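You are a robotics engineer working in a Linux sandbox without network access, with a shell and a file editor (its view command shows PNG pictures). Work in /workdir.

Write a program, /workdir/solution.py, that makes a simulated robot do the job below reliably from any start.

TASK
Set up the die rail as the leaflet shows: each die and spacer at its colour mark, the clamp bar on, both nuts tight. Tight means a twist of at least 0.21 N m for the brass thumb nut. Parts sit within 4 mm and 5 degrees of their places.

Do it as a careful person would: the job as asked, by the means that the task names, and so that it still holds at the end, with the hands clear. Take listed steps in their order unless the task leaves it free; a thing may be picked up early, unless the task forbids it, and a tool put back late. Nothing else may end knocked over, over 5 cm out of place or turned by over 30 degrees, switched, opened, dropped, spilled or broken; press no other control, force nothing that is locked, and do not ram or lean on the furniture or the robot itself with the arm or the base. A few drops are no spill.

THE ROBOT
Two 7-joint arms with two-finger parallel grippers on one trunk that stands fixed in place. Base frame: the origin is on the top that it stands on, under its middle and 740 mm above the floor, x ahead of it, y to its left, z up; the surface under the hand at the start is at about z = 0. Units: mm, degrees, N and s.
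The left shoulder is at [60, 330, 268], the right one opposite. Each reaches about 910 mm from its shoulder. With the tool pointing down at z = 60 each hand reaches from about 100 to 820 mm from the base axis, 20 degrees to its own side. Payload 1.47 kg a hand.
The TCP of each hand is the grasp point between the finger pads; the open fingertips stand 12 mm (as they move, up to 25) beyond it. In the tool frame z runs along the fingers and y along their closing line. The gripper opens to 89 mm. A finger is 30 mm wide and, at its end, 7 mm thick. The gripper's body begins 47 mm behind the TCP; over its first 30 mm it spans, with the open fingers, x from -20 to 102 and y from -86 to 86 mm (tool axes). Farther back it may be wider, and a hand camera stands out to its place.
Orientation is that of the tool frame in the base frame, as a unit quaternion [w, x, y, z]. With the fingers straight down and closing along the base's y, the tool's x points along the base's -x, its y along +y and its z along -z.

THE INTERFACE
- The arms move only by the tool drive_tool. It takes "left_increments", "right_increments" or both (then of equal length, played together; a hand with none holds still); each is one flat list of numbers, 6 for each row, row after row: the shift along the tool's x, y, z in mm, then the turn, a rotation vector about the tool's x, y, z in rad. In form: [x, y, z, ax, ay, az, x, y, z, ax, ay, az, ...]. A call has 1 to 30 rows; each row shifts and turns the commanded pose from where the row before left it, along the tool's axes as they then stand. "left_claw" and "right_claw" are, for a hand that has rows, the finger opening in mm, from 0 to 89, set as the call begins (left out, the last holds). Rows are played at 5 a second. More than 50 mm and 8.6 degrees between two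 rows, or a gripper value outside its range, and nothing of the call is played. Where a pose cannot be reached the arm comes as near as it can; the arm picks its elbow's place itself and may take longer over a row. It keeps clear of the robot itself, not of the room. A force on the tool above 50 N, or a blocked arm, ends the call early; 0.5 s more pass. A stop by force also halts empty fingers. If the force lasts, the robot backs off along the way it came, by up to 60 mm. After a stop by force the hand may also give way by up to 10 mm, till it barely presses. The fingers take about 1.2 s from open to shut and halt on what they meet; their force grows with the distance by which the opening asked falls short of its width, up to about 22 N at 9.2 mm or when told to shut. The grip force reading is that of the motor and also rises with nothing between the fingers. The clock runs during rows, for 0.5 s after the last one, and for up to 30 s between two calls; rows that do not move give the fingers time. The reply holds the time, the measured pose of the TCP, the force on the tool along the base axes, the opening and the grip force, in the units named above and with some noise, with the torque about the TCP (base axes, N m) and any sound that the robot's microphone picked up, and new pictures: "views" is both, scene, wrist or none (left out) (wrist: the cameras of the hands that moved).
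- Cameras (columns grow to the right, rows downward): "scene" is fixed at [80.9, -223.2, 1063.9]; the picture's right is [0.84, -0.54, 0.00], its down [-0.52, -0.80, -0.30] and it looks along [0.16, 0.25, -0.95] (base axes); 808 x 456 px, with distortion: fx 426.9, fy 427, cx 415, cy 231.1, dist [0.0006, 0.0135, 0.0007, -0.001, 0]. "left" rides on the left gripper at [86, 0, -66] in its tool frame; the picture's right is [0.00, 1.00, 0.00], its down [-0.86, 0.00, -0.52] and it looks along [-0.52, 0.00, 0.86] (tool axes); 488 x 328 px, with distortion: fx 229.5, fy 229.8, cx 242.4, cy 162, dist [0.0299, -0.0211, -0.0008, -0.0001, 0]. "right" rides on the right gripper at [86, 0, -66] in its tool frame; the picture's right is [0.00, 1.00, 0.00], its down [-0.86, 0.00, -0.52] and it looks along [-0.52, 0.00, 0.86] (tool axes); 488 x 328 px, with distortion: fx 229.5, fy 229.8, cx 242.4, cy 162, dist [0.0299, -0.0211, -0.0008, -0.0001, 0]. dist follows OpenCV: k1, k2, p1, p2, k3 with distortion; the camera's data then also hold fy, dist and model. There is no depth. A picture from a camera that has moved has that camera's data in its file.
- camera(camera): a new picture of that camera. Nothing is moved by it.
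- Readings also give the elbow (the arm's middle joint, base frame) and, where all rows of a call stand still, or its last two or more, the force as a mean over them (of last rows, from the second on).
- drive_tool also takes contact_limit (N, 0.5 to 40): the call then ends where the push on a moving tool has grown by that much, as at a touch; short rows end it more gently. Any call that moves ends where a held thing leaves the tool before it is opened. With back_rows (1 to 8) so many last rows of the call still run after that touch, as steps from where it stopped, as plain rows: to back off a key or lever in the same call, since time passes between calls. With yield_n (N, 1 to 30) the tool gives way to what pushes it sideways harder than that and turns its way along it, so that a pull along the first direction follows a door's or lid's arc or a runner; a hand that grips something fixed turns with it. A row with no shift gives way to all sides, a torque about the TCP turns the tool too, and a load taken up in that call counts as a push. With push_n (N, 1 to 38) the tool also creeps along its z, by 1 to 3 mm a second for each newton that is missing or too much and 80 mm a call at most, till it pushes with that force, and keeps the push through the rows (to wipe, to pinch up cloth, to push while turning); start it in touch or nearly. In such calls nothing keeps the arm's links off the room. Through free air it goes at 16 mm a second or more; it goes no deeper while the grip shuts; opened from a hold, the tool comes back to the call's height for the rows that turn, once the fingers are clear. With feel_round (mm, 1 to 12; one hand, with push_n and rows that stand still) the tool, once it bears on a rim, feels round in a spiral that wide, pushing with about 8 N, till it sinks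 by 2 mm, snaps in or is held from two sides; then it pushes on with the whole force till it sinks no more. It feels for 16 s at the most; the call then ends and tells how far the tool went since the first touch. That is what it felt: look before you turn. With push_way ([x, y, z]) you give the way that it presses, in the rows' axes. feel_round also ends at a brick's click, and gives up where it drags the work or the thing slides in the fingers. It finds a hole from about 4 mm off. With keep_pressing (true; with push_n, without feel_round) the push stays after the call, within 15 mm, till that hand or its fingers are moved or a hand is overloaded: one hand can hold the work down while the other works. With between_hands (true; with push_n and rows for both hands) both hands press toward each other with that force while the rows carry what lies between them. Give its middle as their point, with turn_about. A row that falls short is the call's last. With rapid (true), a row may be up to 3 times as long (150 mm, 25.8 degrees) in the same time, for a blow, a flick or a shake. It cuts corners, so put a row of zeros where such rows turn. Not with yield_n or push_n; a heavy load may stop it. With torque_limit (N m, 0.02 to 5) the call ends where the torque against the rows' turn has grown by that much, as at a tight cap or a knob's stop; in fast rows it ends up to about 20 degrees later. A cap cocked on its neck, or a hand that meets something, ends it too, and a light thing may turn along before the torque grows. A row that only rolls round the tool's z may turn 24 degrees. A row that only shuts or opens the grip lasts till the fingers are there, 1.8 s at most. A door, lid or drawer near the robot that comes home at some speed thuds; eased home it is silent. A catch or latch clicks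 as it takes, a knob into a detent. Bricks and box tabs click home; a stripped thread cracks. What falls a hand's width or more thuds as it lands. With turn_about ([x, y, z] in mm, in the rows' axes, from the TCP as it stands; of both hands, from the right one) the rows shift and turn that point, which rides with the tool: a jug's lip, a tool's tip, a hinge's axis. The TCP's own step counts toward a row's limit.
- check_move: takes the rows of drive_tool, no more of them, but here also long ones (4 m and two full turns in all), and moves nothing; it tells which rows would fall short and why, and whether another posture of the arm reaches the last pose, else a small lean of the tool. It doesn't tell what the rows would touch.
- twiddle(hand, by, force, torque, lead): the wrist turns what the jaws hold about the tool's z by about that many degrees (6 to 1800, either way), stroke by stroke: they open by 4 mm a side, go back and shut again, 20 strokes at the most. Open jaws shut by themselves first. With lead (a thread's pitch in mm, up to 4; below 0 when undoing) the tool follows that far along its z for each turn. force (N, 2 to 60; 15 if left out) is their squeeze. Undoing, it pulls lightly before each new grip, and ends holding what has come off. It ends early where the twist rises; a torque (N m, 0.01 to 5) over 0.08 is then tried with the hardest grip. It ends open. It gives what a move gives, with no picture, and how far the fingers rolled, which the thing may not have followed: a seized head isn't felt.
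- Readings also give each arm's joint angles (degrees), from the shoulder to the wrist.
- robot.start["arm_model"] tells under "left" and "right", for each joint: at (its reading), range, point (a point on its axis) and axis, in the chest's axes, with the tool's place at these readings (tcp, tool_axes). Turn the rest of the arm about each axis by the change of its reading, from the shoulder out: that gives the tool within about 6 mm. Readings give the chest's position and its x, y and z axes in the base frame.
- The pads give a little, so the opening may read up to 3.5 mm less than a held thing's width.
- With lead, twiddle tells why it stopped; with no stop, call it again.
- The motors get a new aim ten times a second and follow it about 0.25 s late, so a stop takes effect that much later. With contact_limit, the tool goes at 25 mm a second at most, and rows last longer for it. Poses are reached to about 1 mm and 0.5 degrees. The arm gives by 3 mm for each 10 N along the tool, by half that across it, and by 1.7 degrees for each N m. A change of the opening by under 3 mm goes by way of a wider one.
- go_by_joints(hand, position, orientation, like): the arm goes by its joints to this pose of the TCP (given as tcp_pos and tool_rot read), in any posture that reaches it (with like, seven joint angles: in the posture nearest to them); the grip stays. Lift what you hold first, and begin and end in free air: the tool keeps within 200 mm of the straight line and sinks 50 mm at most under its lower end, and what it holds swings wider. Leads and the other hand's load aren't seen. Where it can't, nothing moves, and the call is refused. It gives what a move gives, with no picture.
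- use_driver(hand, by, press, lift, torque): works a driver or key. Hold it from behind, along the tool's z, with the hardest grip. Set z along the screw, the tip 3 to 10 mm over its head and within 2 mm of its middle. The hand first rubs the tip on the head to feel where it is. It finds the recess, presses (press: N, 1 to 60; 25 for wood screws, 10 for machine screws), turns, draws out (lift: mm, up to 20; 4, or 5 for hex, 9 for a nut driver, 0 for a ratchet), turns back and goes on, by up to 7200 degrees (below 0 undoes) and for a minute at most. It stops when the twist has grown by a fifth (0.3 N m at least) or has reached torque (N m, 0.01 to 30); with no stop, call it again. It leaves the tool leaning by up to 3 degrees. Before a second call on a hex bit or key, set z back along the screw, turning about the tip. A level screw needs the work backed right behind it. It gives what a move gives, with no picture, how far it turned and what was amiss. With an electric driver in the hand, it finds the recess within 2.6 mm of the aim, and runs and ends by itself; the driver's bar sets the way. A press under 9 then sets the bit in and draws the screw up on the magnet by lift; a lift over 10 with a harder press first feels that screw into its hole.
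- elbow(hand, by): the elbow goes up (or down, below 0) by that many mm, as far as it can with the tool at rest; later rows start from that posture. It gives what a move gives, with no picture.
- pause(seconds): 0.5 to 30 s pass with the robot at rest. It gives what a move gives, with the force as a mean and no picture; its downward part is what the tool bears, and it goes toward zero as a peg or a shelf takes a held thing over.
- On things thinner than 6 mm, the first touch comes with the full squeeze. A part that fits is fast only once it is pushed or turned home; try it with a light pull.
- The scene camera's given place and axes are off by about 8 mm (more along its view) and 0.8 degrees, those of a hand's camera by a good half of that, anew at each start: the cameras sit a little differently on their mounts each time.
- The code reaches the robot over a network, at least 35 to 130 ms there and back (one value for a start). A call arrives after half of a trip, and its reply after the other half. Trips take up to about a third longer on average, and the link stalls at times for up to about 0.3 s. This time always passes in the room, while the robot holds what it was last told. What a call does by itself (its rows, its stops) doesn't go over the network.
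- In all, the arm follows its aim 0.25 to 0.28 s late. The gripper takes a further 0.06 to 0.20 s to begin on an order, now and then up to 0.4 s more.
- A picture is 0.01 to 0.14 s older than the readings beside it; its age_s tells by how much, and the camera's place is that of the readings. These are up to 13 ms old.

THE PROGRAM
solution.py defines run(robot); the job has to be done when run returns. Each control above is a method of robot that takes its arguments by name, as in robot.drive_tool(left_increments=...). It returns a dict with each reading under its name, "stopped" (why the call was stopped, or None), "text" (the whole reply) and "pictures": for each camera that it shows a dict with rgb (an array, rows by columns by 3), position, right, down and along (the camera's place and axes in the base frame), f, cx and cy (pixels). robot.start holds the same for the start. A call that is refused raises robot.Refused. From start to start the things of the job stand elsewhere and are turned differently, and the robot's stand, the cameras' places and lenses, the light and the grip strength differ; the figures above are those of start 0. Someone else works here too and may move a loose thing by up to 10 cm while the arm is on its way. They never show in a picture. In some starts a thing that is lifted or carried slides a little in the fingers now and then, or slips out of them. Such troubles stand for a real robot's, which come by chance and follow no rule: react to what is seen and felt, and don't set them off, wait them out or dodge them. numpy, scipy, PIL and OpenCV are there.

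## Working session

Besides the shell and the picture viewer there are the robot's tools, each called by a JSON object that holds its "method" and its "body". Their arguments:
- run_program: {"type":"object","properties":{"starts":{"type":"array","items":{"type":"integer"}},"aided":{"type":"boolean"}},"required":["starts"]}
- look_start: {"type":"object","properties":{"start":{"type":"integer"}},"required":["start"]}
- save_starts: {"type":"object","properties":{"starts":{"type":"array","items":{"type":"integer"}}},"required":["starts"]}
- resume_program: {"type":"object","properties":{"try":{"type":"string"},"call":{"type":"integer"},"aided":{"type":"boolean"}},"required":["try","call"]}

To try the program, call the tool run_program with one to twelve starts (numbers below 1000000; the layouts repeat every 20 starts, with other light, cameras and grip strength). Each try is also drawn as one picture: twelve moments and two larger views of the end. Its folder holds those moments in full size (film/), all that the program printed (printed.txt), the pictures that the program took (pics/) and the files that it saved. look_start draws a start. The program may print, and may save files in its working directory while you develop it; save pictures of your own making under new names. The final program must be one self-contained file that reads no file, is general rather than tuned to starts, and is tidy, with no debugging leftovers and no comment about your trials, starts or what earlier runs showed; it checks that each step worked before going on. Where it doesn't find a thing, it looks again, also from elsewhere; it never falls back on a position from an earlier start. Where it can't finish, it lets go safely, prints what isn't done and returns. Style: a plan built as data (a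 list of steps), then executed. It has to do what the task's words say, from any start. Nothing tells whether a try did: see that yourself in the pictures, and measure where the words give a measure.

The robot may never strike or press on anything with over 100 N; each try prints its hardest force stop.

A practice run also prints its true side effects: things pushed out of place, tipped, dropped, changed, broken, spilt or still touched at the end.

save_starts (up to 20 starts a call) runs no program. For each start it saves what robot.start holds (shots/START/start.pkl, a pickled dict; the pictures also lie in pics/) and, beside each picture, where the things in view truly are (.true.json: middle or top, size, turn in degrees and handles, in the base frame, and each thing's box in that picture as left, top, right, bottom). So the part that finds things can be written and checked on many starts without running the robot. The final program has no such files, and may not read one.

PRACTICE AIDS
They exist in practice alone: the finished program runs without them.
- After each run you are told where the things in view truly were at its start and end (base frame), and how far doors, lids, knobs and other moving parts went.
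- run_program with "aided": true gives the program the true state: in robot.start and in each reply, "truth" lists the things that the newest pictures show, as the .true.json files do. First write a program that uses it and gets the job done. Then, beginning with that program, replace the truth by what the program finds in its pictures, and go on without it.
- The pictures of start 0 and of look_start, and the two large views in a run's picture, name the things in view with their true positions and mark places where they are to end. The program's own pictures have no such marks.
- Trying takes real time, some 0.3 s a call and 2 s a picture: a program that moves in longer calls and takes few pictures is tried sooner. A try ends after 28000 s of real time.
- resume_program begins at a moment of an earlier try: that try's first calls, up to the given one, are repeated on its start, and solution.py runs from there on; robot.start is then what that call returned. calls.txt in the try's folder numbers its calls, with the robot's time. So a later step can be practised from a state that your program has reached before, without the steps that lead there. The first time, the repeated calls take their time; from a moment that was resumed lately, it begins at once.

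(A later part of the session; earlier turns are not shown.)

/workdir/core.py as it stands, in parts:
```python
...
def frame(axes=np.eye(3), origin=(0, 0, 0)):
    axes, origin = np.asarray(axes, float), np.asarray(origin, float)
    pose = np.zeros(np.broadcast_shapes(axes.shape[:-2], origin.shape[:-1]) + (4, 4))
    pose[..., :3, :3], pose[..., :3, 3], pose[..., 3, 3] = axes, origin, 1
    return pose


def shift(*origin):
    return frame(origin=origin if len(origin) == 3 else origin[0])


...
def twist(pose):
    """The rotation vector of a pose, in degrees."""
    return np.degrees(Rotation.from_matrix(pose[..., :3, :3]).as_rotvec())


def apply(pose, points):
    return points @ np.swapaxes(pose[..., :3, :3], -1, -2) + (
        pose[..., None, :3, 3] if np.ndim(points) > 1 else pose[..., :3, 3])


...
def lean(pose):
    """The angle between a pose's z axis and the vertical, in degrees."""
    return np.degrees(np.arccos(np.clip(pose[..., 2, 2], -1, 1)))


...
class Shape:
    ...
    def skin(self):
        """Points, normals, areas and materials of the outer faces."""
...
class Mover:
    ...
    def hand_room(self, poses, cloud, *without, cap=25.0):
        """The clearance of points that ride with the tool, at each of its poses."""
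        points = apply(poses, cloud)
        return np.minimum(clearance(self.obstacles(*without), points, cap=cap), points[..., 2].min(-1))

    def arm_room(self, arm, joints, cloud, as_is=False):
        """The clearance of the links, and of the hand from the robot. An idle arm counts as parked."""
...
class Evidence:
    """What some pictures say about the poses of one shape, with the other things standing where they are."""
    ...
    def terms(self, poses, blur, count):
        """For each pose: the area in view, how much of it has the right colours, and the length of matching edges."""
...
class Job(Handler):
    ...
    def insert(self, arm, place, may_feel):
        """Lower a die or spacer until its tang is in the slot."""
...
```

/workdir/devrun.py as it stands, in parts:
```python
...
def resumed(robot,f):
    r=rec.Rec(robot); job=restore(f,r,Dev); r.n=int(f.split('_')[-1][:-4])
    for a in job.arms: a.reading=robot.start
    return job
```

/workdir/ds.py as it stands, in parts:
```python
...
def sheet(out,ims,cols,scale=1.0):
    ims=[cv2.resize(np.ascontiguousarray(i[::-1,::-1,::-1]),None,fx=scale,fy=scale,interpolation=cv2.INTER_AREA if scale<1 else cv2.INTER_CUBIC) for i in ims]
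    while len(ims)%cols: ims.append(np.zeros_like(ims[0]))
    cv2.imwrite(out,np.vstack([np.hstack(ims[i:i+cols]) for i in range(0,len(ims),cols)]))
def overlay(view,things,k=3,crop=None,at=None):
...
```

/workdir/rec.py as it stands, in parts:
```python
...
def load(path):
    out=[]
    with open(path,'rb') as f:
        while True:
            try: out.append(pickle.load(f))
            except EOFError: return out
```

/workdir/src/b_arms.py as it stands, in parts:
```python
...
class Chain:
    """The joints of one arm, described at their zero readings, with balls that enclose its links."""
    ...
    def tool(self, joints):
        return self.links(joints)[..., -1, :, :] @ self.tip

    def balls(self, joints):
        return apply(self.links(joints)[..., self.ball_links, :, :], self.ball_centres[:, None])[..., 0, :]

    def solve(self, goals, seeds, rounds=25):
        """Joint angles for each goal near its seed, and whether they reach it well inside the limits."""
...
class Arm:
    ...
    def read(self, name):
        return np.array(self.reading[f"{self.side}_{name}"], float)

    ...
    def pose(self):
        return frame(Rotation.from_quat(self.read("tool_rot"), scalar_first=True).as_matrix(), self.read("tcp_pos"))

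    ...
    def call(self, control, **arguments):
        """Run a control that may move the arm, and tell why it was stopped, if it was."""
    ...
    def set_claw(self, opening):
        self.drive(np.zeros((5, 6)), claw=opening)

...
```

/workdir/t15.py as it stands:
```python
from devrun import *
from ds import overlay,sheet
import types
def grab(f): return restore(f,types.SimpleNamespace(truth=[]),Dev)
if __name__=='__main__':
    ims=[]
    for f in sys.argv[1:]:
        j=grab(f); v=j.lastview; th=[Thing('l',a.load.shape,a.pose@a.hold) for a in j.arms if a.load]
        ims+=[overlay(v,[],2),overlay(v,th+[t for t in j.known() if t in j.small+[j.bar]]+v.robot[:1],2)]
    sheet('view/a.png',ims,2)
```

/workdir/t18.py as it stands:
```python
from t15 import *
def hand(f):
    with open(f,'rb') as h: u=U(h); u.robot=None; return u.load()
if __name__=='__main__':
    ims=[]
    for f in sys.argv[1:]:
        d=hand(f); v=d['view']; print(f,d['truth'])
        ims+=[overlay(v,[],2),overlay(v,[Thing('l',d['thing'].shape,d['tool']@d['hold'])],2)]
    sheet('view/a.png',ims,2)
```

{"method": "run_program", "body": {"starts": [4], "aided": true}}

```text
start 4: the program ran to its end; ended at 19 s after 20 calls; force stops 0; side effects: none; picture: runs/023_start4/film.png
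truly, at the start (base frame, mm): green-marked die middle [153.0, 168.0, 26.0], turned 138.0 degrees; gap spacer middle [331.0, 302.0, 20.0], turned -115.0 degrees; purple-marked die middle [374.0, 126.0, 25.0], turned 4.0 degrees; white-marked die middle [545.0, 251.0, 13.0], turned -3.0 degrees; yellow-marked die middle [163.0, -260.0, 26.0], turned -35.0 degrees; blue-marked die middle [258.0, -345.0, 26.0], turned 0.0 degrees; gap spacer middle [469.0, -330.0, 19.0], turned -157.0 degrees; red-marked die middle [520.0, -347.0, 18.0], turned 172.0 degrees; clamp bar middle [410.0, -110.0, 36.0], turned -90.0 degrees; brass thumb nut middle [497.0, 13.0, 11.0], turned 89.0 degrees; brass thumb nut middle [487.0, -165.0, 17.0], turned 150.0 degrees; die block middle [386.0, 184.0, 10.0], turned -86.0 degrees; bar rest middle [439.0, -110.0, 8.0], turned -90.0 degrees; leaflet middle [633.0, -107.0, 133.0], turned -91.0 degrees; die block middle [380.0, -432.0, 10.0], turned -93.0 degrees
truly, at the end (base frame, mm): green-marked die middle [153.0, 168.0, 26.0], turned 138.0 degrees; gap spacer middle [331.0, 302.0, 20.0], turned -115.0 degrees; purple-marked die middle [374.0, 126.0, 25.0], turned 4.0 degrees; white-marked die middle [545.0, 251.0, 13.0], turned -3.0 degrees; yellow-marked die middle [163.0, -260.0, 26.0], turned -35.0 degrees; blue-marked die middle [258.0, -345.0, 26.0], turned 0.0 degrees; gap spacer middle [469.0, -330.0, 19.0], turned -157.0 degrees; red-marked die middle [520.0, -347.0, 18.0], turned 172.0 degrees; clamp bar middle [410.0, -110.0, 36.0], turned -90.0 degrees; brass thumb nut middle [497.0, 13.0, 11.0], turned 89.0 degrees; brass thumb nut middle [487.0, -165.0, 17.0], turned 150.0 degrees; die block middle [380.0, -432.0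, 10.0], turned -93.0 degrees; die block middle [386.0, 184.0, 10.0], turned -86.0 degrees
[-47.  13.  -1. 169. -18. -59.  -1.] [ 397.33 -589.53  126.31] | right hand would fall short: row 1 (row 1: the arm would meet the robot's body; short by 230.0 mm and 90.0 degrees; another posture of the arm reaches the last pose) | went [-46.3  13.2  -2.2 168.9 -18.9 -59.2  -0.4]
[-47.  13.  -1. 160. -18. -59.  -1.] [ 438.48 -634.88  178.6 ] | every row is in reach | went [-45.9  12.8  -2.3 159.9 -18.5 -58.8  -0.5]
[-47.  13.  -1. 150. -18. -59.  -1.] [ 477.17 -677.42  247.11] | every row is in reach | went [-45.7  12.7  -2.6 149.8 -18.6 -58.5  -0.4]
[-47.  13.  -1. 169. -18. -59.  -1.] [ 397.33 -589.53  126.31] | every row is in reach | went [-44.8  12.9  -3.4 169.2 -18.4 -59.2  -0.6]
[ -7.   3.  -1. 159. -10. -42.   4.] [556.47 360.95 197.54] | left hand would fall short: row 1 (row 1: joint 7 at its end (1 is at the shoulder); short by 198.0 mm and 97.0 degrees; another posture of the arm reaches the last pose) | went [  0.5   3.1  -8.5 159.   -9.8 -42.2   4.2]
[ -7.   3.  -1. 159. -10. -42.  90.] [556.43 361.03 197.47] | every row is in reach | went [ -3.5   3.   -4.5 159.   -9.9 -42.   90. ]
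[ -7.   3.  -1. 159. -10. -42.   4.] [556.47 360.95 197.54] | every row is in reach | went [ -0.5   2.9  -8.  158.9 -11.1 -41.7   4.9]
[ -7.   3.  -1. 159. -10. -30.   4.] [538.85 364.2  146.61] | every row is in reach | went [ -0.3   2.9  -7.9 159.  -10.7 -30.    4.6]
[ -7.   3.  -1. 159. -10. -20.   4.] [516.31 366.92 107.74] | every row is in reach | went [ -1.1   3.3  -7.9 159.  -13.1 -20.6   6.3]
[ -7.   3.  -1. 159. -10. -10.   4.] [487.35 369.57  73.38] | every row is in reach | went [ -2.2   3.1  -6.8 159.  -14.1 -10.3   7.1]
```

```bash
cd /workdir; export OMP_NUM_THREADS=1 OPENBLAS_NUM_THREADS=1; ls runs/022_start4/fail*; cat > t19.py <<'E'
from t15 import *
import time
for f,q in (('runs/022_start4/fail4_264.pkl',[-47,13,-1,169,-18,-59,-1]),('runs/022_start4/fail2_166.pkl',[-7,3,-1,159,-10,-42,4])):
    j=grab(f); a=[a for a in j.arms if a.load][0]; print(a.joints,a.hold[:3,3])
    cloud=a.cloud()
    path=np.linspace(a.joints,q,12); T=a.chain.tool(path)
    print(np.c_[T[:,:3,3],180-lean(T),apply(T,cloud)[...,2].min(1),j.hand_room(T,cloud),j.arm_room(a,path,cloud,as_is=True),a.chain.balls(path)[:,10]].round())
E
python3 t19.py; grep -h REFUSED runs/0*/log.txt | cut -c1-150 | sort | uniq -c
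```

```text
runs/022_start4/fail2_148.pkl
runs/022_start4/fail2_166.pkl
runs/022_start4/fail2_201.pkl
runs/022_start4/fail4_263.pkl
runs/022_start4/fail4_264.pkl
runs/022_start4/fail4_265.pkl
runs/022_start4/fail4_266.pkl
runs/022_start4/fail4_267.pkl
runs/022_start4/fail4_268.pkl
runs/022_start4/fail4_269.pkl
runs/022_start4/fail4_270.pkl
[-10.4  -2.1  -9.8 146.7  -3.    8.8 -46.5] [-21.     0.    17.62]
[[ 513. -494.  142.   27.   96.   25.   25.  345. -435.  328.]
 [ 507. -512.  134.   29.   89.   25.   25.  333. -444.  312.]
 [ 501. -528.  128.   32.   83.   25.   25.  320. -453.  297.]
 [ 492. -542.  123.   35.   78.   25.   25.  307. -460.  282.]
 [ 483. -554.  119.   38.   75.   25.   25.  292. -466.  268.]
 [ 473. -565.  116.   40.   73.   25.   25.  277. -470.  255.]
 [ 461. -573.  114.   43.   72.   25.   25.  261. -473.  243.]
 [ 450. -579.  114.   46.   73.   25.   25.  245. -475.  232.]
 [ 437. -584.  115.   48.   76.   25.   25.  229. -475.  222.]
 [ 424. -587.  117.   51.   81.   25.   25.  213. -473.  212.]
 [ 411. -589.  121.   54.   88.   25.   25.  197. -470.  204.]
 [ 397. -590.  126.   57.   96.   25.   25.  182. -466.  197.]]
[ 16.3  -2.9  -0.6 142.2 -46.   43.3 -67.5] [-30.02   0.    41.92]
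[[478. 298. 127.  30.  93.  25.  25. 368. 243. 354.]
 [482. 285. 115.  26.  75.  25.  25. 366. 256. 344.]
 [489. 275. 108.  22.  63.  25.  25. 363. 269. 334.]
 [497. 267. 105.  21.  56.  25.  25. 360. 281. 324.]
 [506. 263. 107.  23.  55.  25.  25. 356. 293. 314.]
 [517. 263. 112.  27.  59.  25.  25. 350. 305. 305.]
 [528. 267. 121.  31.  66.  25.  25. 345. 316. 296.]
 [539. 277. 133.  37.  77.  25.  25. 338. 327. 287.]
 [548. 292. 146.  42.  92.  25.  25. 331. 337. 279.]
 [554. 311. 162.  48. 109.  25.  25. 323. 347. 271.]
 [557. 334. 179.  54. 129.  25.  25. 314. 356. 263.]
 [556. 361. 198.  60. 150.  25.  25. 305. 364. 256.]]
      1    REFUSED go_by_joints left position=[101.4, 185.5, 119.6] it found no way there; nothing moved [   7. -101.   56.  171.   54.  114.  -28.]
      1    REFUSED go_by_joints left position=[105.3, 191.4, 119.6] it found no way there; nothing moved [   1. -106.   56.  172.   55.  119.  -19.]
      1    REFUSED go_by_joints left position=[133.2, 192.6, 167.2] it found no way there; nothing moved [  15.  -91.   34.  172.   37.   98. -102.]
      1    REFUSED go_by_joints left position=[158.4, -196.8, 108.1] it found no way there; nothing moved [ 79.  21.  -0. 111.  -0.  48.  91.]
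      1    REFUSED go_by_joints left position=[174.7, 226.8, 119.5] it found no way there; nothing moved [ -31. -105.   56.  171.   57.  119.   -6.]
      1    REFUSED go_by_joints left position=[558.7, 360.0, 198.9] it found no way there; nothing moved [ -7.   3.  -1. 159. -10. -42.   4.]
      1    REFUSED go_by_joints left position=[96.2, 180.9, 119.6] it found no way there; nothing moved [ 12. -98.  57. 170.  53. 110. -37.]
      1    REFUSED go_by_joints right position=[-45.9, -126.6, 121.1] it found no way there; nothing moved [ 88. -61.  34. 176.  41.  58. 132.]
      1    REFUSED go_by_joints right position=[-49.0, -469.5, 166.9] it found no way there; nothing moved [ 158. -105.   48.  164.   50.  116.  110.]
      1    REFUSED go_by_joints right position=[-56.3, -466.4, 166.9] it found no way there; nothing moved [ 156. -105.   49.  164.   50.  115.   94.]
      1    REFUSED go_by_joints right position=[-6.8, -194.9, 279.6] it found no way there; nothing moved [ 33. -90.  33. 146.  28. 121. -73.]
      1    REFUSED go_by_joints right position=[161.9, -202.4, 124.3] it found no way there; nothing moved [ 25. -75.  34. 177.  31.  78. 117.]
      1    REFUSED go_by_joints right position=[162.0, -202.3, 124.0] it found no way there; nothing moved [ 25. -75.  34. 177.  31.  78. 117.]
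      1    REFUSED go_by_joints right position=[162.6, -202.3, 123.7] it found no way there; nothing moved [ 25. -75.  34. 177.  31.  78. 117.]
      1    REFUSED go_by_joints right position=[173.3, 230.4, 113.1] it found no way there; nothing moved [ 78.  19.   0. 118.   3.  28.  -7.]
      1    REFUSED go_by_joints right position=[175.0, -242.4, 119.5] it found no way there; nothing moved [ -14. -101.   58.  173.   50.  107.  -81.]
      1    REFUSED go_by_joints right position=[181.3, -245.6, 119.5] it found no way there; nothing moved [-20. -99.  58. 172.  51. 107. -70.]
      8    REFUSED go_by_joints right position=[394.9, -591.3, 122.0] it found no way there; nothing moved [-47.  13.  -1. 169. -18. -59.  -1.]
      1    REFUSED go_by_joints right position=[55.8, -192.3, 119.6] it found no way there; nothing moved [  26. -105.   56.  172.   52.  116.  -41.]
      1    REFUSED go_by_joints right position=[75.2, -159.6, 167.2] it found no way there; nothing moved [  40.  -84.   34.  171.   37.   92. -100.]
      1    REFUSED go_by_joints right position=[94.0, -185.2, 167.1] it found no way there; nothing moved [  27.  -95.   34.  173.   37.  102. -104.]
      1 REFUSED right [534.51966157 130.          78.54237036] [  38.   74.    4.   23.    9.   98. -140.] it found no way there; nothing moved
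```

```bash
cd /workdir; cat > solution.py <<'E'
import sys; sys.path.insert(0,'/workdir')
from devrun import *
def run(robot):
    job=resumed(robot,'/workdir/runs/022_start4/fail4_264.pkl'); a=job.arms[1]
    q0=a.joints; p0=a.pose; q1=np.array([-47,13,-1,169,-18,-59,-1.])
    def go(q,goal=None,like=True):
        goal=a.chain.tool(q) if goal is None else goal
        try:
            kw=dict(like=q.tolist()) if like else {}
            a.call("go_by_joints", hand=a.side, position=goal[:3, 3].tolist(),orientation=Rotation.from_matrix(goal[:3, :3]).as_quat(scalar_first=True).tolist(),**kw); print('went',goal[:3,3],a.joints); return True
        except Trouble as e: print('refused',goal[:3,3],q); return False
    def back():
        if not go(q0,p0): a.aim=a.pose; a.move(p0); print('moved back',a.joints)
    g=a.chain.tool(q1)
    for s in .3,.6,.8,.9,1:
        if go(q0+(q1-q0)*s): back()
    for up in 20,50:
        if go(q1,shift(0,0,up)@g): back()
    if go(q1,like=False): back()
    g2=shift(394.9,-591.3,122)@frame(g[:3,:3])
    move=inv(a.pose)@g2
    print(robot.check_move(**{f"{a.side}_increments": np.r_[move[:3, 3], np.radians(twist(move))].tolist()})['text'])
    if go(q1,g2): back()
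    a.aim=a.pose; a.move(g2); print(a.pose[:3,3],a.joints)
E
```

```text
(no output)
```

{"method": "resume_program", "body": {"try": "022_start4", "call": 264, "aided": true}}

```text
start 4: the program ran to its end; ended at 645 s after 12 calls; force stops 0; side effects: dr red is still touched; picture: runs/024_start4/film.png
truly, at the start (base frame, mm): green-marked die middle [153.0, 168.0, 26.0], turned 138.0 degrees; gap spacer middle [331.0, 302.0, 20.0], turned -115.0 degrees; purple-marked die middle [374.0, 126.0, 25.0], turned 4.0 degrees; white-marked die middle [545.0, 251.0, 13.0], turned -3.0 degrees; yellow-marked die middle [163.0, -260.0, 26.0], turned -35.0 degrees; blue-marked die middle [258.0, -345.0, 26.0], turned 0.0 degrees; gap spacer middle [469.0, -330.0, 19.0], turned -157.0 degrees; red-marked die middle [520.0, -347.0, 18.0], turned 172.0 degrees; clamp bar middle [410.0, -110.0, 36.0], turned -90.0 degrees; brass thumb nut middle [497.0, 13.0, 11.0], turned 89.0 degrees; brass thumb nut middle [487.0, -165.0, 17.0], turned 150.0 degrees; die block middle [386.0, 184.0, 10.0], turned -86.0 degrees; bar rest middle [439.0, -110.0, 8.0], turned -90.0 degrees; leaflet middle [633.0, -107.0, 133.0], turned -91.0 degrees; die block middle [380.0, -432.0, 10.0], turned -93.0 degrees
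truly, at the end (base frame, mm): green-marked die middle [153.0, 168.0, 26.0], turned 138.0 degrees; gap spacer middle [331.0, 302.0, 20.0], turned -115.0 degrees; purple-marked die middle [374.0, 126.0, 25.0], turned 4.0 degrees; white-marked die middle [543.0, 389.0, 13.0], turned -124.0 degrees; yellow-marked die middle [163.0, -260.0, 26.0], turned -35.0 degrees; blue-marked die middle [325.0, 12.0, 40.0], turned 90.0 degrees; gap spacer middle [325.0, -59.0, 34.0], turned -90.0 degrees; red-marked die middle [412.0, -600.0, 116.0], turned 61.0 degrees; clamp bar middle [410.0, -110.0, 36.0], turned -90.0 degrees; brass thumb nut middle [497.0, 13.0, 11.0], turned 89.0 degrees; brass thumb nut middle [487.0, -165.0, 17.0], turned 150.0 degrees; die block middle [380.0, -432.0, 10.0], turned -93.0 degrees
went [ 489.55 -546.59  121.4 ] [-19.9   2.4  -8.5 153.3  -7.1 -11.1 -32.9]
went [ 512.6 -494.   141.1] [-15.7  -2.   -4.6 146.5  -1.9   9.3 -46.9]
refused [ 454.47 -577.29  113.45] [-32.64   6.96  -4.24 160.   -11.92 -31.68 -19.16]
refused [ 427.02 -586.82  116.22] [-39.82   9.98  -2.62 164.5  -14.96 -45.34 -10.08]
refused [ 412.43 -588.9   120.32] [-43.41  11.49  -1.81 166.75 -16.48 -52.17  -5.54]
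refused [ 397.33 -589.53  126.31] [-47.  13.  -1. 169. -18. -59.  -1.]
refused [ 397.33 -589.53  146.31] [-47.  13.  -1. 169. -18. -59.  -1.]
refused [ 397.33 -589.53  176.31] [-47.  13.  -1. 169. -18. -59.  -1.]
refused [ 397.33 -589.53  126.31] [-47.  13.  -1. 169. -18. -59.  -1.]
every row is in reach
refused [ 394.9 -591.3  122. ] [-47.  13.  -1. 169. -18. -59.  -1.]
[ 395.9 -591.   121.7] [ 61.3 -54.1 -99.4 168.4  20.2 -61.1 -63.2]
```

```bash
cd /workdir; python3 - <<'E'
s=open('solution.py').read()
i=s.index("    for s in .3")
s=s[:i]+'''    for s in np.arange(.1,1.01,.1): go(q0+(q1-q0)*s)
    print('back'); go(q0,p0)
    print('high')
    qh=a.chain.solve((shift(0,0,150)@p0)[None],q0)[0][0]; go(qh)
    go(q1); go(qh)
    qg=a.chain.solve((shift(30,-30,150)@g)[None],q1)[0][0]; go(qg); go(q1); go(qh)
    go(q0,p0)
    print('turned'); go(q1+(40,0,0,0,0,0,0)); go(q0,p0); go(q1+(0,0,0,0,0,0,-60)); go(q0,p0); go(q1+(0,0,0,0,0,0,-150)); go(q0,p0)
    print('empty'); a.load=None; a.set_claw(60); a.set_claw(50); go(q1)
'''
open('solution.py','w').write(s)
E
```

```text
(no output)
```

{"method": "resume_program", "body": {"try": "022_start4", "call": 264, "aided": true}}

```text
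start 4: the program ran to its end; ended at 668 s after 27 calls; force stops 0; side effects: none; picture: runs/025_start4/film.png
truly, at the start (base frame, mm): green-marked die middle [153.0, 168.0, 26.0], turned 138.0 degrees; gap spacer middle [331.0, 302.0, 20.0], turned -115.0 degrees; purple-marked die middle [374.0, 126.0, 25.0], turned 4.0 degrees; white-marked die middle [545.0, 251.0, 13.0], turned -3.0 degrees; yellow-marked die middle [163.0, -260.0, 26.0], turned -35.0 degrees; blue-marked die middle [258.0, -345.0, 26.0], turned 0.0 degrees; gap spacer middle [469.0, -330.0, 19.0], turned -157.0 degrees; red-marked die middle [520.0, -347.0, 18.0], turned 172.0 degrees; clamp bar middle [410.0, -110.0, 36.0], turned -90.0 degrees; brass thumb nut middle [497.0, 13.0, 11.0], turned 89.0 degrees; brass thumb nut middle [487.0, -165.0, 17.0], turned 150.0 degrees; die block middle [386.0, 184.0, 10.0], turned -86.0 degrees; bar rest middle [439.0, -110.0, 8.0], turned -90.0 degrees; leaflet middle [633.0, -107.0, 133.0], turned -91.0 degrees; die block middle [380.0, -432.0, 10.0], turned -93.0 degrees
truly, at the end (base frame, mm): green-marked die middle [153.0, 168.0, 26.0], turned 138.0 degrees; gap spacer middle [331.0, 302.0, 20.0], turned -115.0 degrees; purple-marked die middle [374.0, 126.0, 25.0], turned 4.0 degrees; white-marked die middle [543.0, 389.0, 13.0], turned -124.0 degrees; yellow-marked die middle [163.0, -260.0, 26.0], turned -35.0 degrees; blue-marked die middle [325.0, 12.0, 40.0], turned 90.0 degrees; gap spacer middle [325.0, -59.0, 34.0], turned -90.0 degrees; red-marked die middle [517.0, -522.0, 25.0], turned 179.0 degrees; clamp bar middle [410.0, -110.0, 36.0], turned -90.0 degrees; brass thumb nut middle [497.0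, 13.0, 11.0], turned 89.0 degrees; brass thumb nut middle [487.0, -165.0, 17.0], turned 150.0 degrees; die block middle [380.0, -432.0, 10.0], turned -93.0 degrees
went [ 506.7  -513.93  133.69] [-12.8  -0.6 -10.2 148.6  -4.4   2.8 -41.9]
went [ 498.9 -531.5  126.9] [-13.9   0.8 -11.2 151.1  -2.8  -4.2 -39.8]
went [ 489.55 -546.59  121.4 ] [-16.7   2.3 -11.5 153.5  -6.2 -11.4 -33.5]
went [ 478.89 -559.21  117.27] [-20.8   4.  -11.  155.6 -10.4 -18.4 -27. ]
went [ 467.13 -569.41  114.59] [-23.5   5.6 -11.2 157.7 -12.7 -25.1 -21.7]
went [ 454.47 -577.29  113.45] [-25.1   7.2 -11.8 160.  -12.4 -31.9 -18.1]
went [ 441.06 -583.03  113.96] [-34.4   8.3  -5.8 162.2 -14.8 -38.3 -13.7]
went [ 427.02 -586.82  116.22] [-36.4   9.9  -6.4 164.5 -16.  -45.1  -9.1]
went [ 412.43 -588.9   120.32] [-42.9  11.5  -2.1 166.9 -16.1 -52.4  -5.7]
went [ 397.33 -589.53  126.31] [-45.5  12.7  -2.8 168.9 -18.8 -58.7  -0.3]
back
refused [ 512.6 -494.   141.1] [-11.1  -2.1  -9.1 146.5  -2.8   9.3 -46.4]
high
refused [ 512.59 -493.98  291.09] [-10.1  -17.45  -9.11 133.9   -5.34  37.18 -44.69]
went [ 397.33 -589.53  126.31] [-45.5  12.7  -2.8 168.9 -18.9 -58.7  -0.3]
refused [ 512.59 -493.98  291.09] [-10.1  -17.45  -9.11 133.9   -5.34  37.18 -44.69]
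went [ 427.34 -619.53  276.29] [-52.1 -16.1  -6.3 152.6 -68.7 -24.4  48.1]
went [ 397.33 -589.53  126.31] [-45.4  13.1  -2.7 169.  -18.2 -59.5  -0.7]
refused [ 512.59 -493.98  291.09] [-10.1  -17.45  -9.11 133.9   -5.34  37.18 -44.69]
refused [ 512.6 -494.   141.1] [-11.1  -2.1  -9.1 146.5  -2.8   9.3 -46.4]
turned
went [ 485.23 -311.98  126.31] [ -7.8  13.1  -0.2 169.  -17.9 -59.2  -1.1]
refused [ 512.6 -494.   141.1] [-11.1  -2.1  -9.1 146.5  -2.8   9.3 -46.4]
went [ 397.38 -589.52  126.37] [-45.4  12.6  -2.7 169.  -18.4 -58.5 -60.1]
went [ 512.6 -494.   141.1] [-27.4  -2.1   7.6 146.4  -1.1   9.4 -47.5]
refused [ 397.42 -589.42  126.35] [ -47.   13.   -1.  169.  -18.  -59. -151.]
went [ 512.6 -494.   141.1] [-27.4  -2.1   7.5 146.5  -0.9   9.4 -47.7]
empty
went [ 397.33 -589.53  126.31] [-46.5  12.8  -1.6 169.1 -18.1 -59.   -1. ]
```

```bash
cd /workdir; export OMP_NUM_THREADS=1 OPENBLAS_NUM_THREADS=1; cat > t19.py <<'E'
from t15 import *
import glob
rows=[]
for d in sorted(glob.glob('runs/01[1-6]_*')+glob.glob('runs/022*')+glob.glob('runs/02[45]*')):
    try: calls=rec.load(d+'/rec.pkl')
    except Exception as e: continue
    if 'arm_model' not in calls[0][2]: st=pickle.load(open('shots/4/start.pkl','rb'))
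    else: st=calls[0][2]
    ch={s:Chain(st['arm_model'][s],frame(np.transpose(st["chest axes"]), st["chest position"])) for s in('left','right')}
    last=calls[0][2]
    for name,kw,r in calls[1:]:
        if name=='go_by_joints' and 'like' in kw:
            h=kw['hand']
            if last[h+'_grip_force']>10:
                q0=np.array(last[h+'_joint angles']); q1=np.array(kw['like']); T=ch[h].tool(np.linspace(q0,q1,30)); g=T[:,2,:3]
                ang=lambda a,b:np.degrees(np.arccos(np.clip(a@b,-1,1)))
                a0,a1=ang(g,g[0]),ang(g,g[-1])
                rows.append((a0[-1],isinstance(r,str),d[5:],a0.max(),np.minimum(a0,a1).max(),(180-lean(T))[[0,-1]],(180-lean(T)).max(),norm(twist(T[-1]@inv(T[0]))),(q1-q0).round()))
        if not isinstance(r,str) and 't' in r: last=r
for r in sorted(rows,key=lambda r:r[0]):
    if r[3]>8 or r[1]: print('%5.1f %s %s max %.0f off %.0f lean %s max %.0f rot %.0f dq %s'%(r[0],'REF' if r[1] else 'ok ',*r[2:]))
E
python3 t19.py | uniq
```

```text
 10.6 ok  024_start4 max 11 off 5 lean [35.34 26.27] max 35 rot 19 dq [  9.  -4.  -1.  -7.   4.  20. -14.]
 10.7 ok  024_start4 max 11 off 5 lean [26.27 35.44] max 35 rot 19 dq [-11.   5.   2.   7.  -5. -20.  14.]
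 23.1 REF 024_start4 max 23 off 12 lean [26.19 44.44] max 44 rot 37 dq [-17.   9.   0.  14. -10. -41.  28.]
 30.3 ok  022_start3 max 30 off 15 lean [30.34  0.  ] max 30 rot 68 dq [-13.  18.   1. -10.  20. -33.  41.]
 31.3 ok  025_start4 max 31 off 15 lean [56.8  26.27] max 57 rot 31 dq [ 34. -15.  -6. -22.  16.  68.  14.]
 32.3 ok  022_start4 max 32 off 16 lean [32.29  0.  ] max 32 rot 73 dq [ 62. -22.  -1.  23. -26. -25.   7.]
 32.5 REF 024_start4 max 32 off 16 lean [26.19 50.58] max 51 rot 50 dq [-24.  12.   2.  18. -13. -55.  37.]
 33.3 ok  022_start3 max 33 off 16 lean [33.32  0.  ] max 33 rot 98 dq [ 76.  25.  -1. -28. -37. -14.   3.]
 35.0 ok  022_start4 max 35 off 17 lean [11.62 26.48] max 26 rot 61 dq [-22.  -9.  -0.  21.  14. -41.  22.]
 37.5 REF 024_start4 max 38 off 19 lean [26.19 53.75] max 54 rot 56 dq [-28.  13.   3.  20. -15. -61.  41.]
 39.9 ok  022_start3 max 40 off 20 lean [60.24 30.04] max 60 rot 63 dq [-10.   1.   0. -22.  24.  -4.  32.]
 42.5 REF 022_start4 max 42 off 22 lean [26.58 56.3 ] max 56 rot 64 dq [-37.  16.   8.  22. -15. -67.  46.]
 42.7 REF 022_start4 max 43 off 22 lean [26.18 56.3 ] max 56 rot 64 dq [-37.  15.   8.  22. -15. -68.  46.]
 42.8 REF 024_start4 max 43 off 22 lean [26.19 57.02] max 57 rot 63 dq [-31.  15.   4.  22. -16. -68.  46.]
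 42.9 REF 025_start4 max 43 off 22 lean [56.99 26.27] max 57 rot 63 dq [ 34. -15.  -6. -22.  16.  68. -46.]
 42.9 REF 025_start4 max 43 off 22 lean [56.99 26.24] max 57 rot 63 dq [ 35. -30.  -6. -35.  13.  96. -44.]
 42.9 REF 025_start4 max 43 off 22 lean [56.99 26.24] max 57 rot 63 dq [ 35. -30.  -6. -35.  14.  96. -44.]
 43.0 ok  022_start4 max 43 off 21 lean [30.38 23.21] max 30 rot 50 dq [-24.   6.   0. -18.  47.  33. -38.]
 43.1 REF 025_start4 max 43 off 23 lean [57.18 26.27] max 57 rot 44 dq [ -3. -15.  -9. -22.  15.  68. -45.]
 43.1 REF 025_start4 max 43 off 22 lean [57.32 26.27] max 57 rot 64 dq [ 34. -15.  -6. -22.  15.  69. -46.]
 43.1 REF 025_start4 max 43 off 22 lean [57.32 26.24] max 57 rot 64 dq [ 35. -31.  -6. -35.  13.  97. -44.]
 49.8 ok  025_start4 max 50 off 24 lean [57.18 57.02] max 57 rot 50 dq [-39.  -0.  -1.   0.  -0.   0. -60.]
 55.7 ok  022_start4 max 56 off 28 lean [23.03 60.  ] max 60 rot 59 dq [-36.  20.  13. -10.  46.  10. -38.]
 65.3 REF 025_start4 max 65 off 35 lean [26.28 57.02] max 57 rot 98 dq [ -20.   15.   -9.   23.  -17.  -68. -104.]
 90.3 ok  022_start4 max 90 off 51 lean [45.29 45.  ] max 45 rot 93 dq [ 19. -48.  -1.  72. -87. -55.  96.]
 90.4 REF 022_start4 max 90 off 49 lean [30.38 60.01] max 60 rot 137 dq [-23.   6.  -0.  16.  36. -85.  71.]
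```

```bash
cd /workdir; export OMP_NUM_THREADS=1 OPENBLAS_NUM_THREADS=1; cat > t20.py <<'E'
from t18 import *
ims=[]
for f in sorted(sum([glob.glob(a) for a in sys.argv[1:]],[])):
    d=hand(f); v=d['view']; t=d['thing']; ev=Evidence([v],t.shape,d['others']); al=d['rail'][:3,d['axis']]
    P=shift(np.array([0,5,50,70])[:,None]*al)@t.pose
    a,c,e=ev.terms(P,.7,600)
    # full edge length
    ev.blurred={}; ev.sharp=[(dp,o,g) for dp,o,g in ev.sharp]
    print(f[5:],'%-11s'%t.name,'area',a/t.shape.skin[2].sum(),'vote',c/(a+1),'edge',e/np.sqrt(a+1),'look %.0f'%np.degrees(np.arctan2(*(inv(d['rail'])[:3,:3]@(v.eye-t.middle))[1::-1])))
    if c[0]/a[0]<.25: ims+=[overlay(v,[],1.5),overlay(v,[t],1.5)]
sheet('view/a.png',ims[:8],2)
E
python3 t20.py 'runs/022*/meas*'
```

```text
022_start1/meas_101.pkl blue die    area [0.37 0.37 0.53 0.64] vote [ 0.54  0.23 -0.52 -0.78] edge [11.01  7.41  2.26  2.02] look -0
022_start1/meas_124.pkl white die   area [0.2  0.23 0.3  0.28] vote [ 0.75  0.58 -0.41 -0.46] edge [9.11 6.02 0.25 0.34] look -179
022_start1/meas_146.pkl spacer      area [0.78 0.8  1.   1.15] vote [ 0.18  0.06 -0.82 -0.87] edge [2.09 0.75 0.13 0.02] look 0
022_start2/meas_102.pkl blue die    area [0.29 0.28 0.21 0.19] vote [ 0.6   0.54 -0.13 -0.38] edge [11.29  8.63  2.75  1.55] look 178
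022_start2/meas_124.pkl white die   area [0.17 0.19 0.27 0.24] vote [ 0.66  0.48 -0.63 -0.73] edge [7.61 5.45 0.14 0.6 ] look -179
022_start2/meas_145.pkl spacer      area [0.64 0.69 0.8  0.87] vote [ 0.12  0.01 -0.75 -0.83] edge [ 2.22  0.93 -0.18 -0.01] look 1
022_start3/meas_119.pkl blue die    area [0.32 0.33 0.51 0.59] vote [ 0.4   0.26 -0.62 -0.79] edge [11.12  7.81  1.19  2.27] look -0
022_start3/meas_140.pkl white die   area [0.16 0.22 0.28 0.25] vote [ 0.72  0.54 -0.51 -0.62] edge [7.78 4.93 0.11 1.04] look 179
022_start3/meas_163.pkl spacer      area [0.35 0.43 0.54 0.49] vote [ 0.49  0.32 -0.48 -0.52] edge [ 1.29  0.73 -0.05 -0.17] look 179
022_start3/meas_184.pkl red die     area [0.29 0.29 0.25 0.22] vote [ 0.52  0.46 -0.35 -0.52] edge [10.6   8.14  1.64  0.74] look -180
022_start3/meas_217.pkl green die   area [0.22 0.23 0.26 0.24] vote [ 0.34  0.22 -0.53 -0.74] edge [ 8.81  7.01  0.76 -0.67] look 179
022_start3/meas_238.pkl spacer      area [0.33 0.38 0.57 0.53] vote [ 0.45  0.31 -0.36 -0.48] edge [ 1.68  0.75 -0.02 -0.19] look 179
022_start3/meas_277.pkl yellow die  area [0.34 0.35 0.47 0.53] vote [ 0.21  0.04 -0.8  -0.77] edge [ 8.68  4.74  0.52 -0.9 ] look -0
022_start3/meas_296.pkl purple die  area [0.29 0.3  0.39 0.53] vote [ 0.27  0.11 -0.71 -0.65] edge [ 7.59  5.4  -1.07 -1.02] look -0
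022_start3/meas_315.pkl clamp bar   area [0.2  0.32 0.7  0.81] vote [ 0.54  0.48 -0.72 -0.91] edge [5.28 1.51 2.8  2.32] look 89
022_start4/meas_118.pkl blue die    area [0.51 0.51 0.53 0.54] vote [ 0.61  0.49 -0.49 -0.68] edge [8.75 6.85 4.03 4.62] look 93
022_start4/meas_201.pkl white die   area [0.34 0.35 0.42 0.51] vote [ 0.12  0.01 -0.71 -0.7 ] edge [6.99 4.76 0.84 2.61] look 3
022_start4/meas_232.pkl white die   area [0.19 0.21 0.26 0.25] vote [ 0.66  0.58 -0.59 -0.73] edge [6.94 5.34 0.69 0.77] look 175
022_start4/meas_253.pkl spacer      area [0.37 0.44 0.55 0.51] vote [ 0.39  0.22 -0.62 -0.65] edge [ 1.99  1.08  0.1  -0.12] look 175
```

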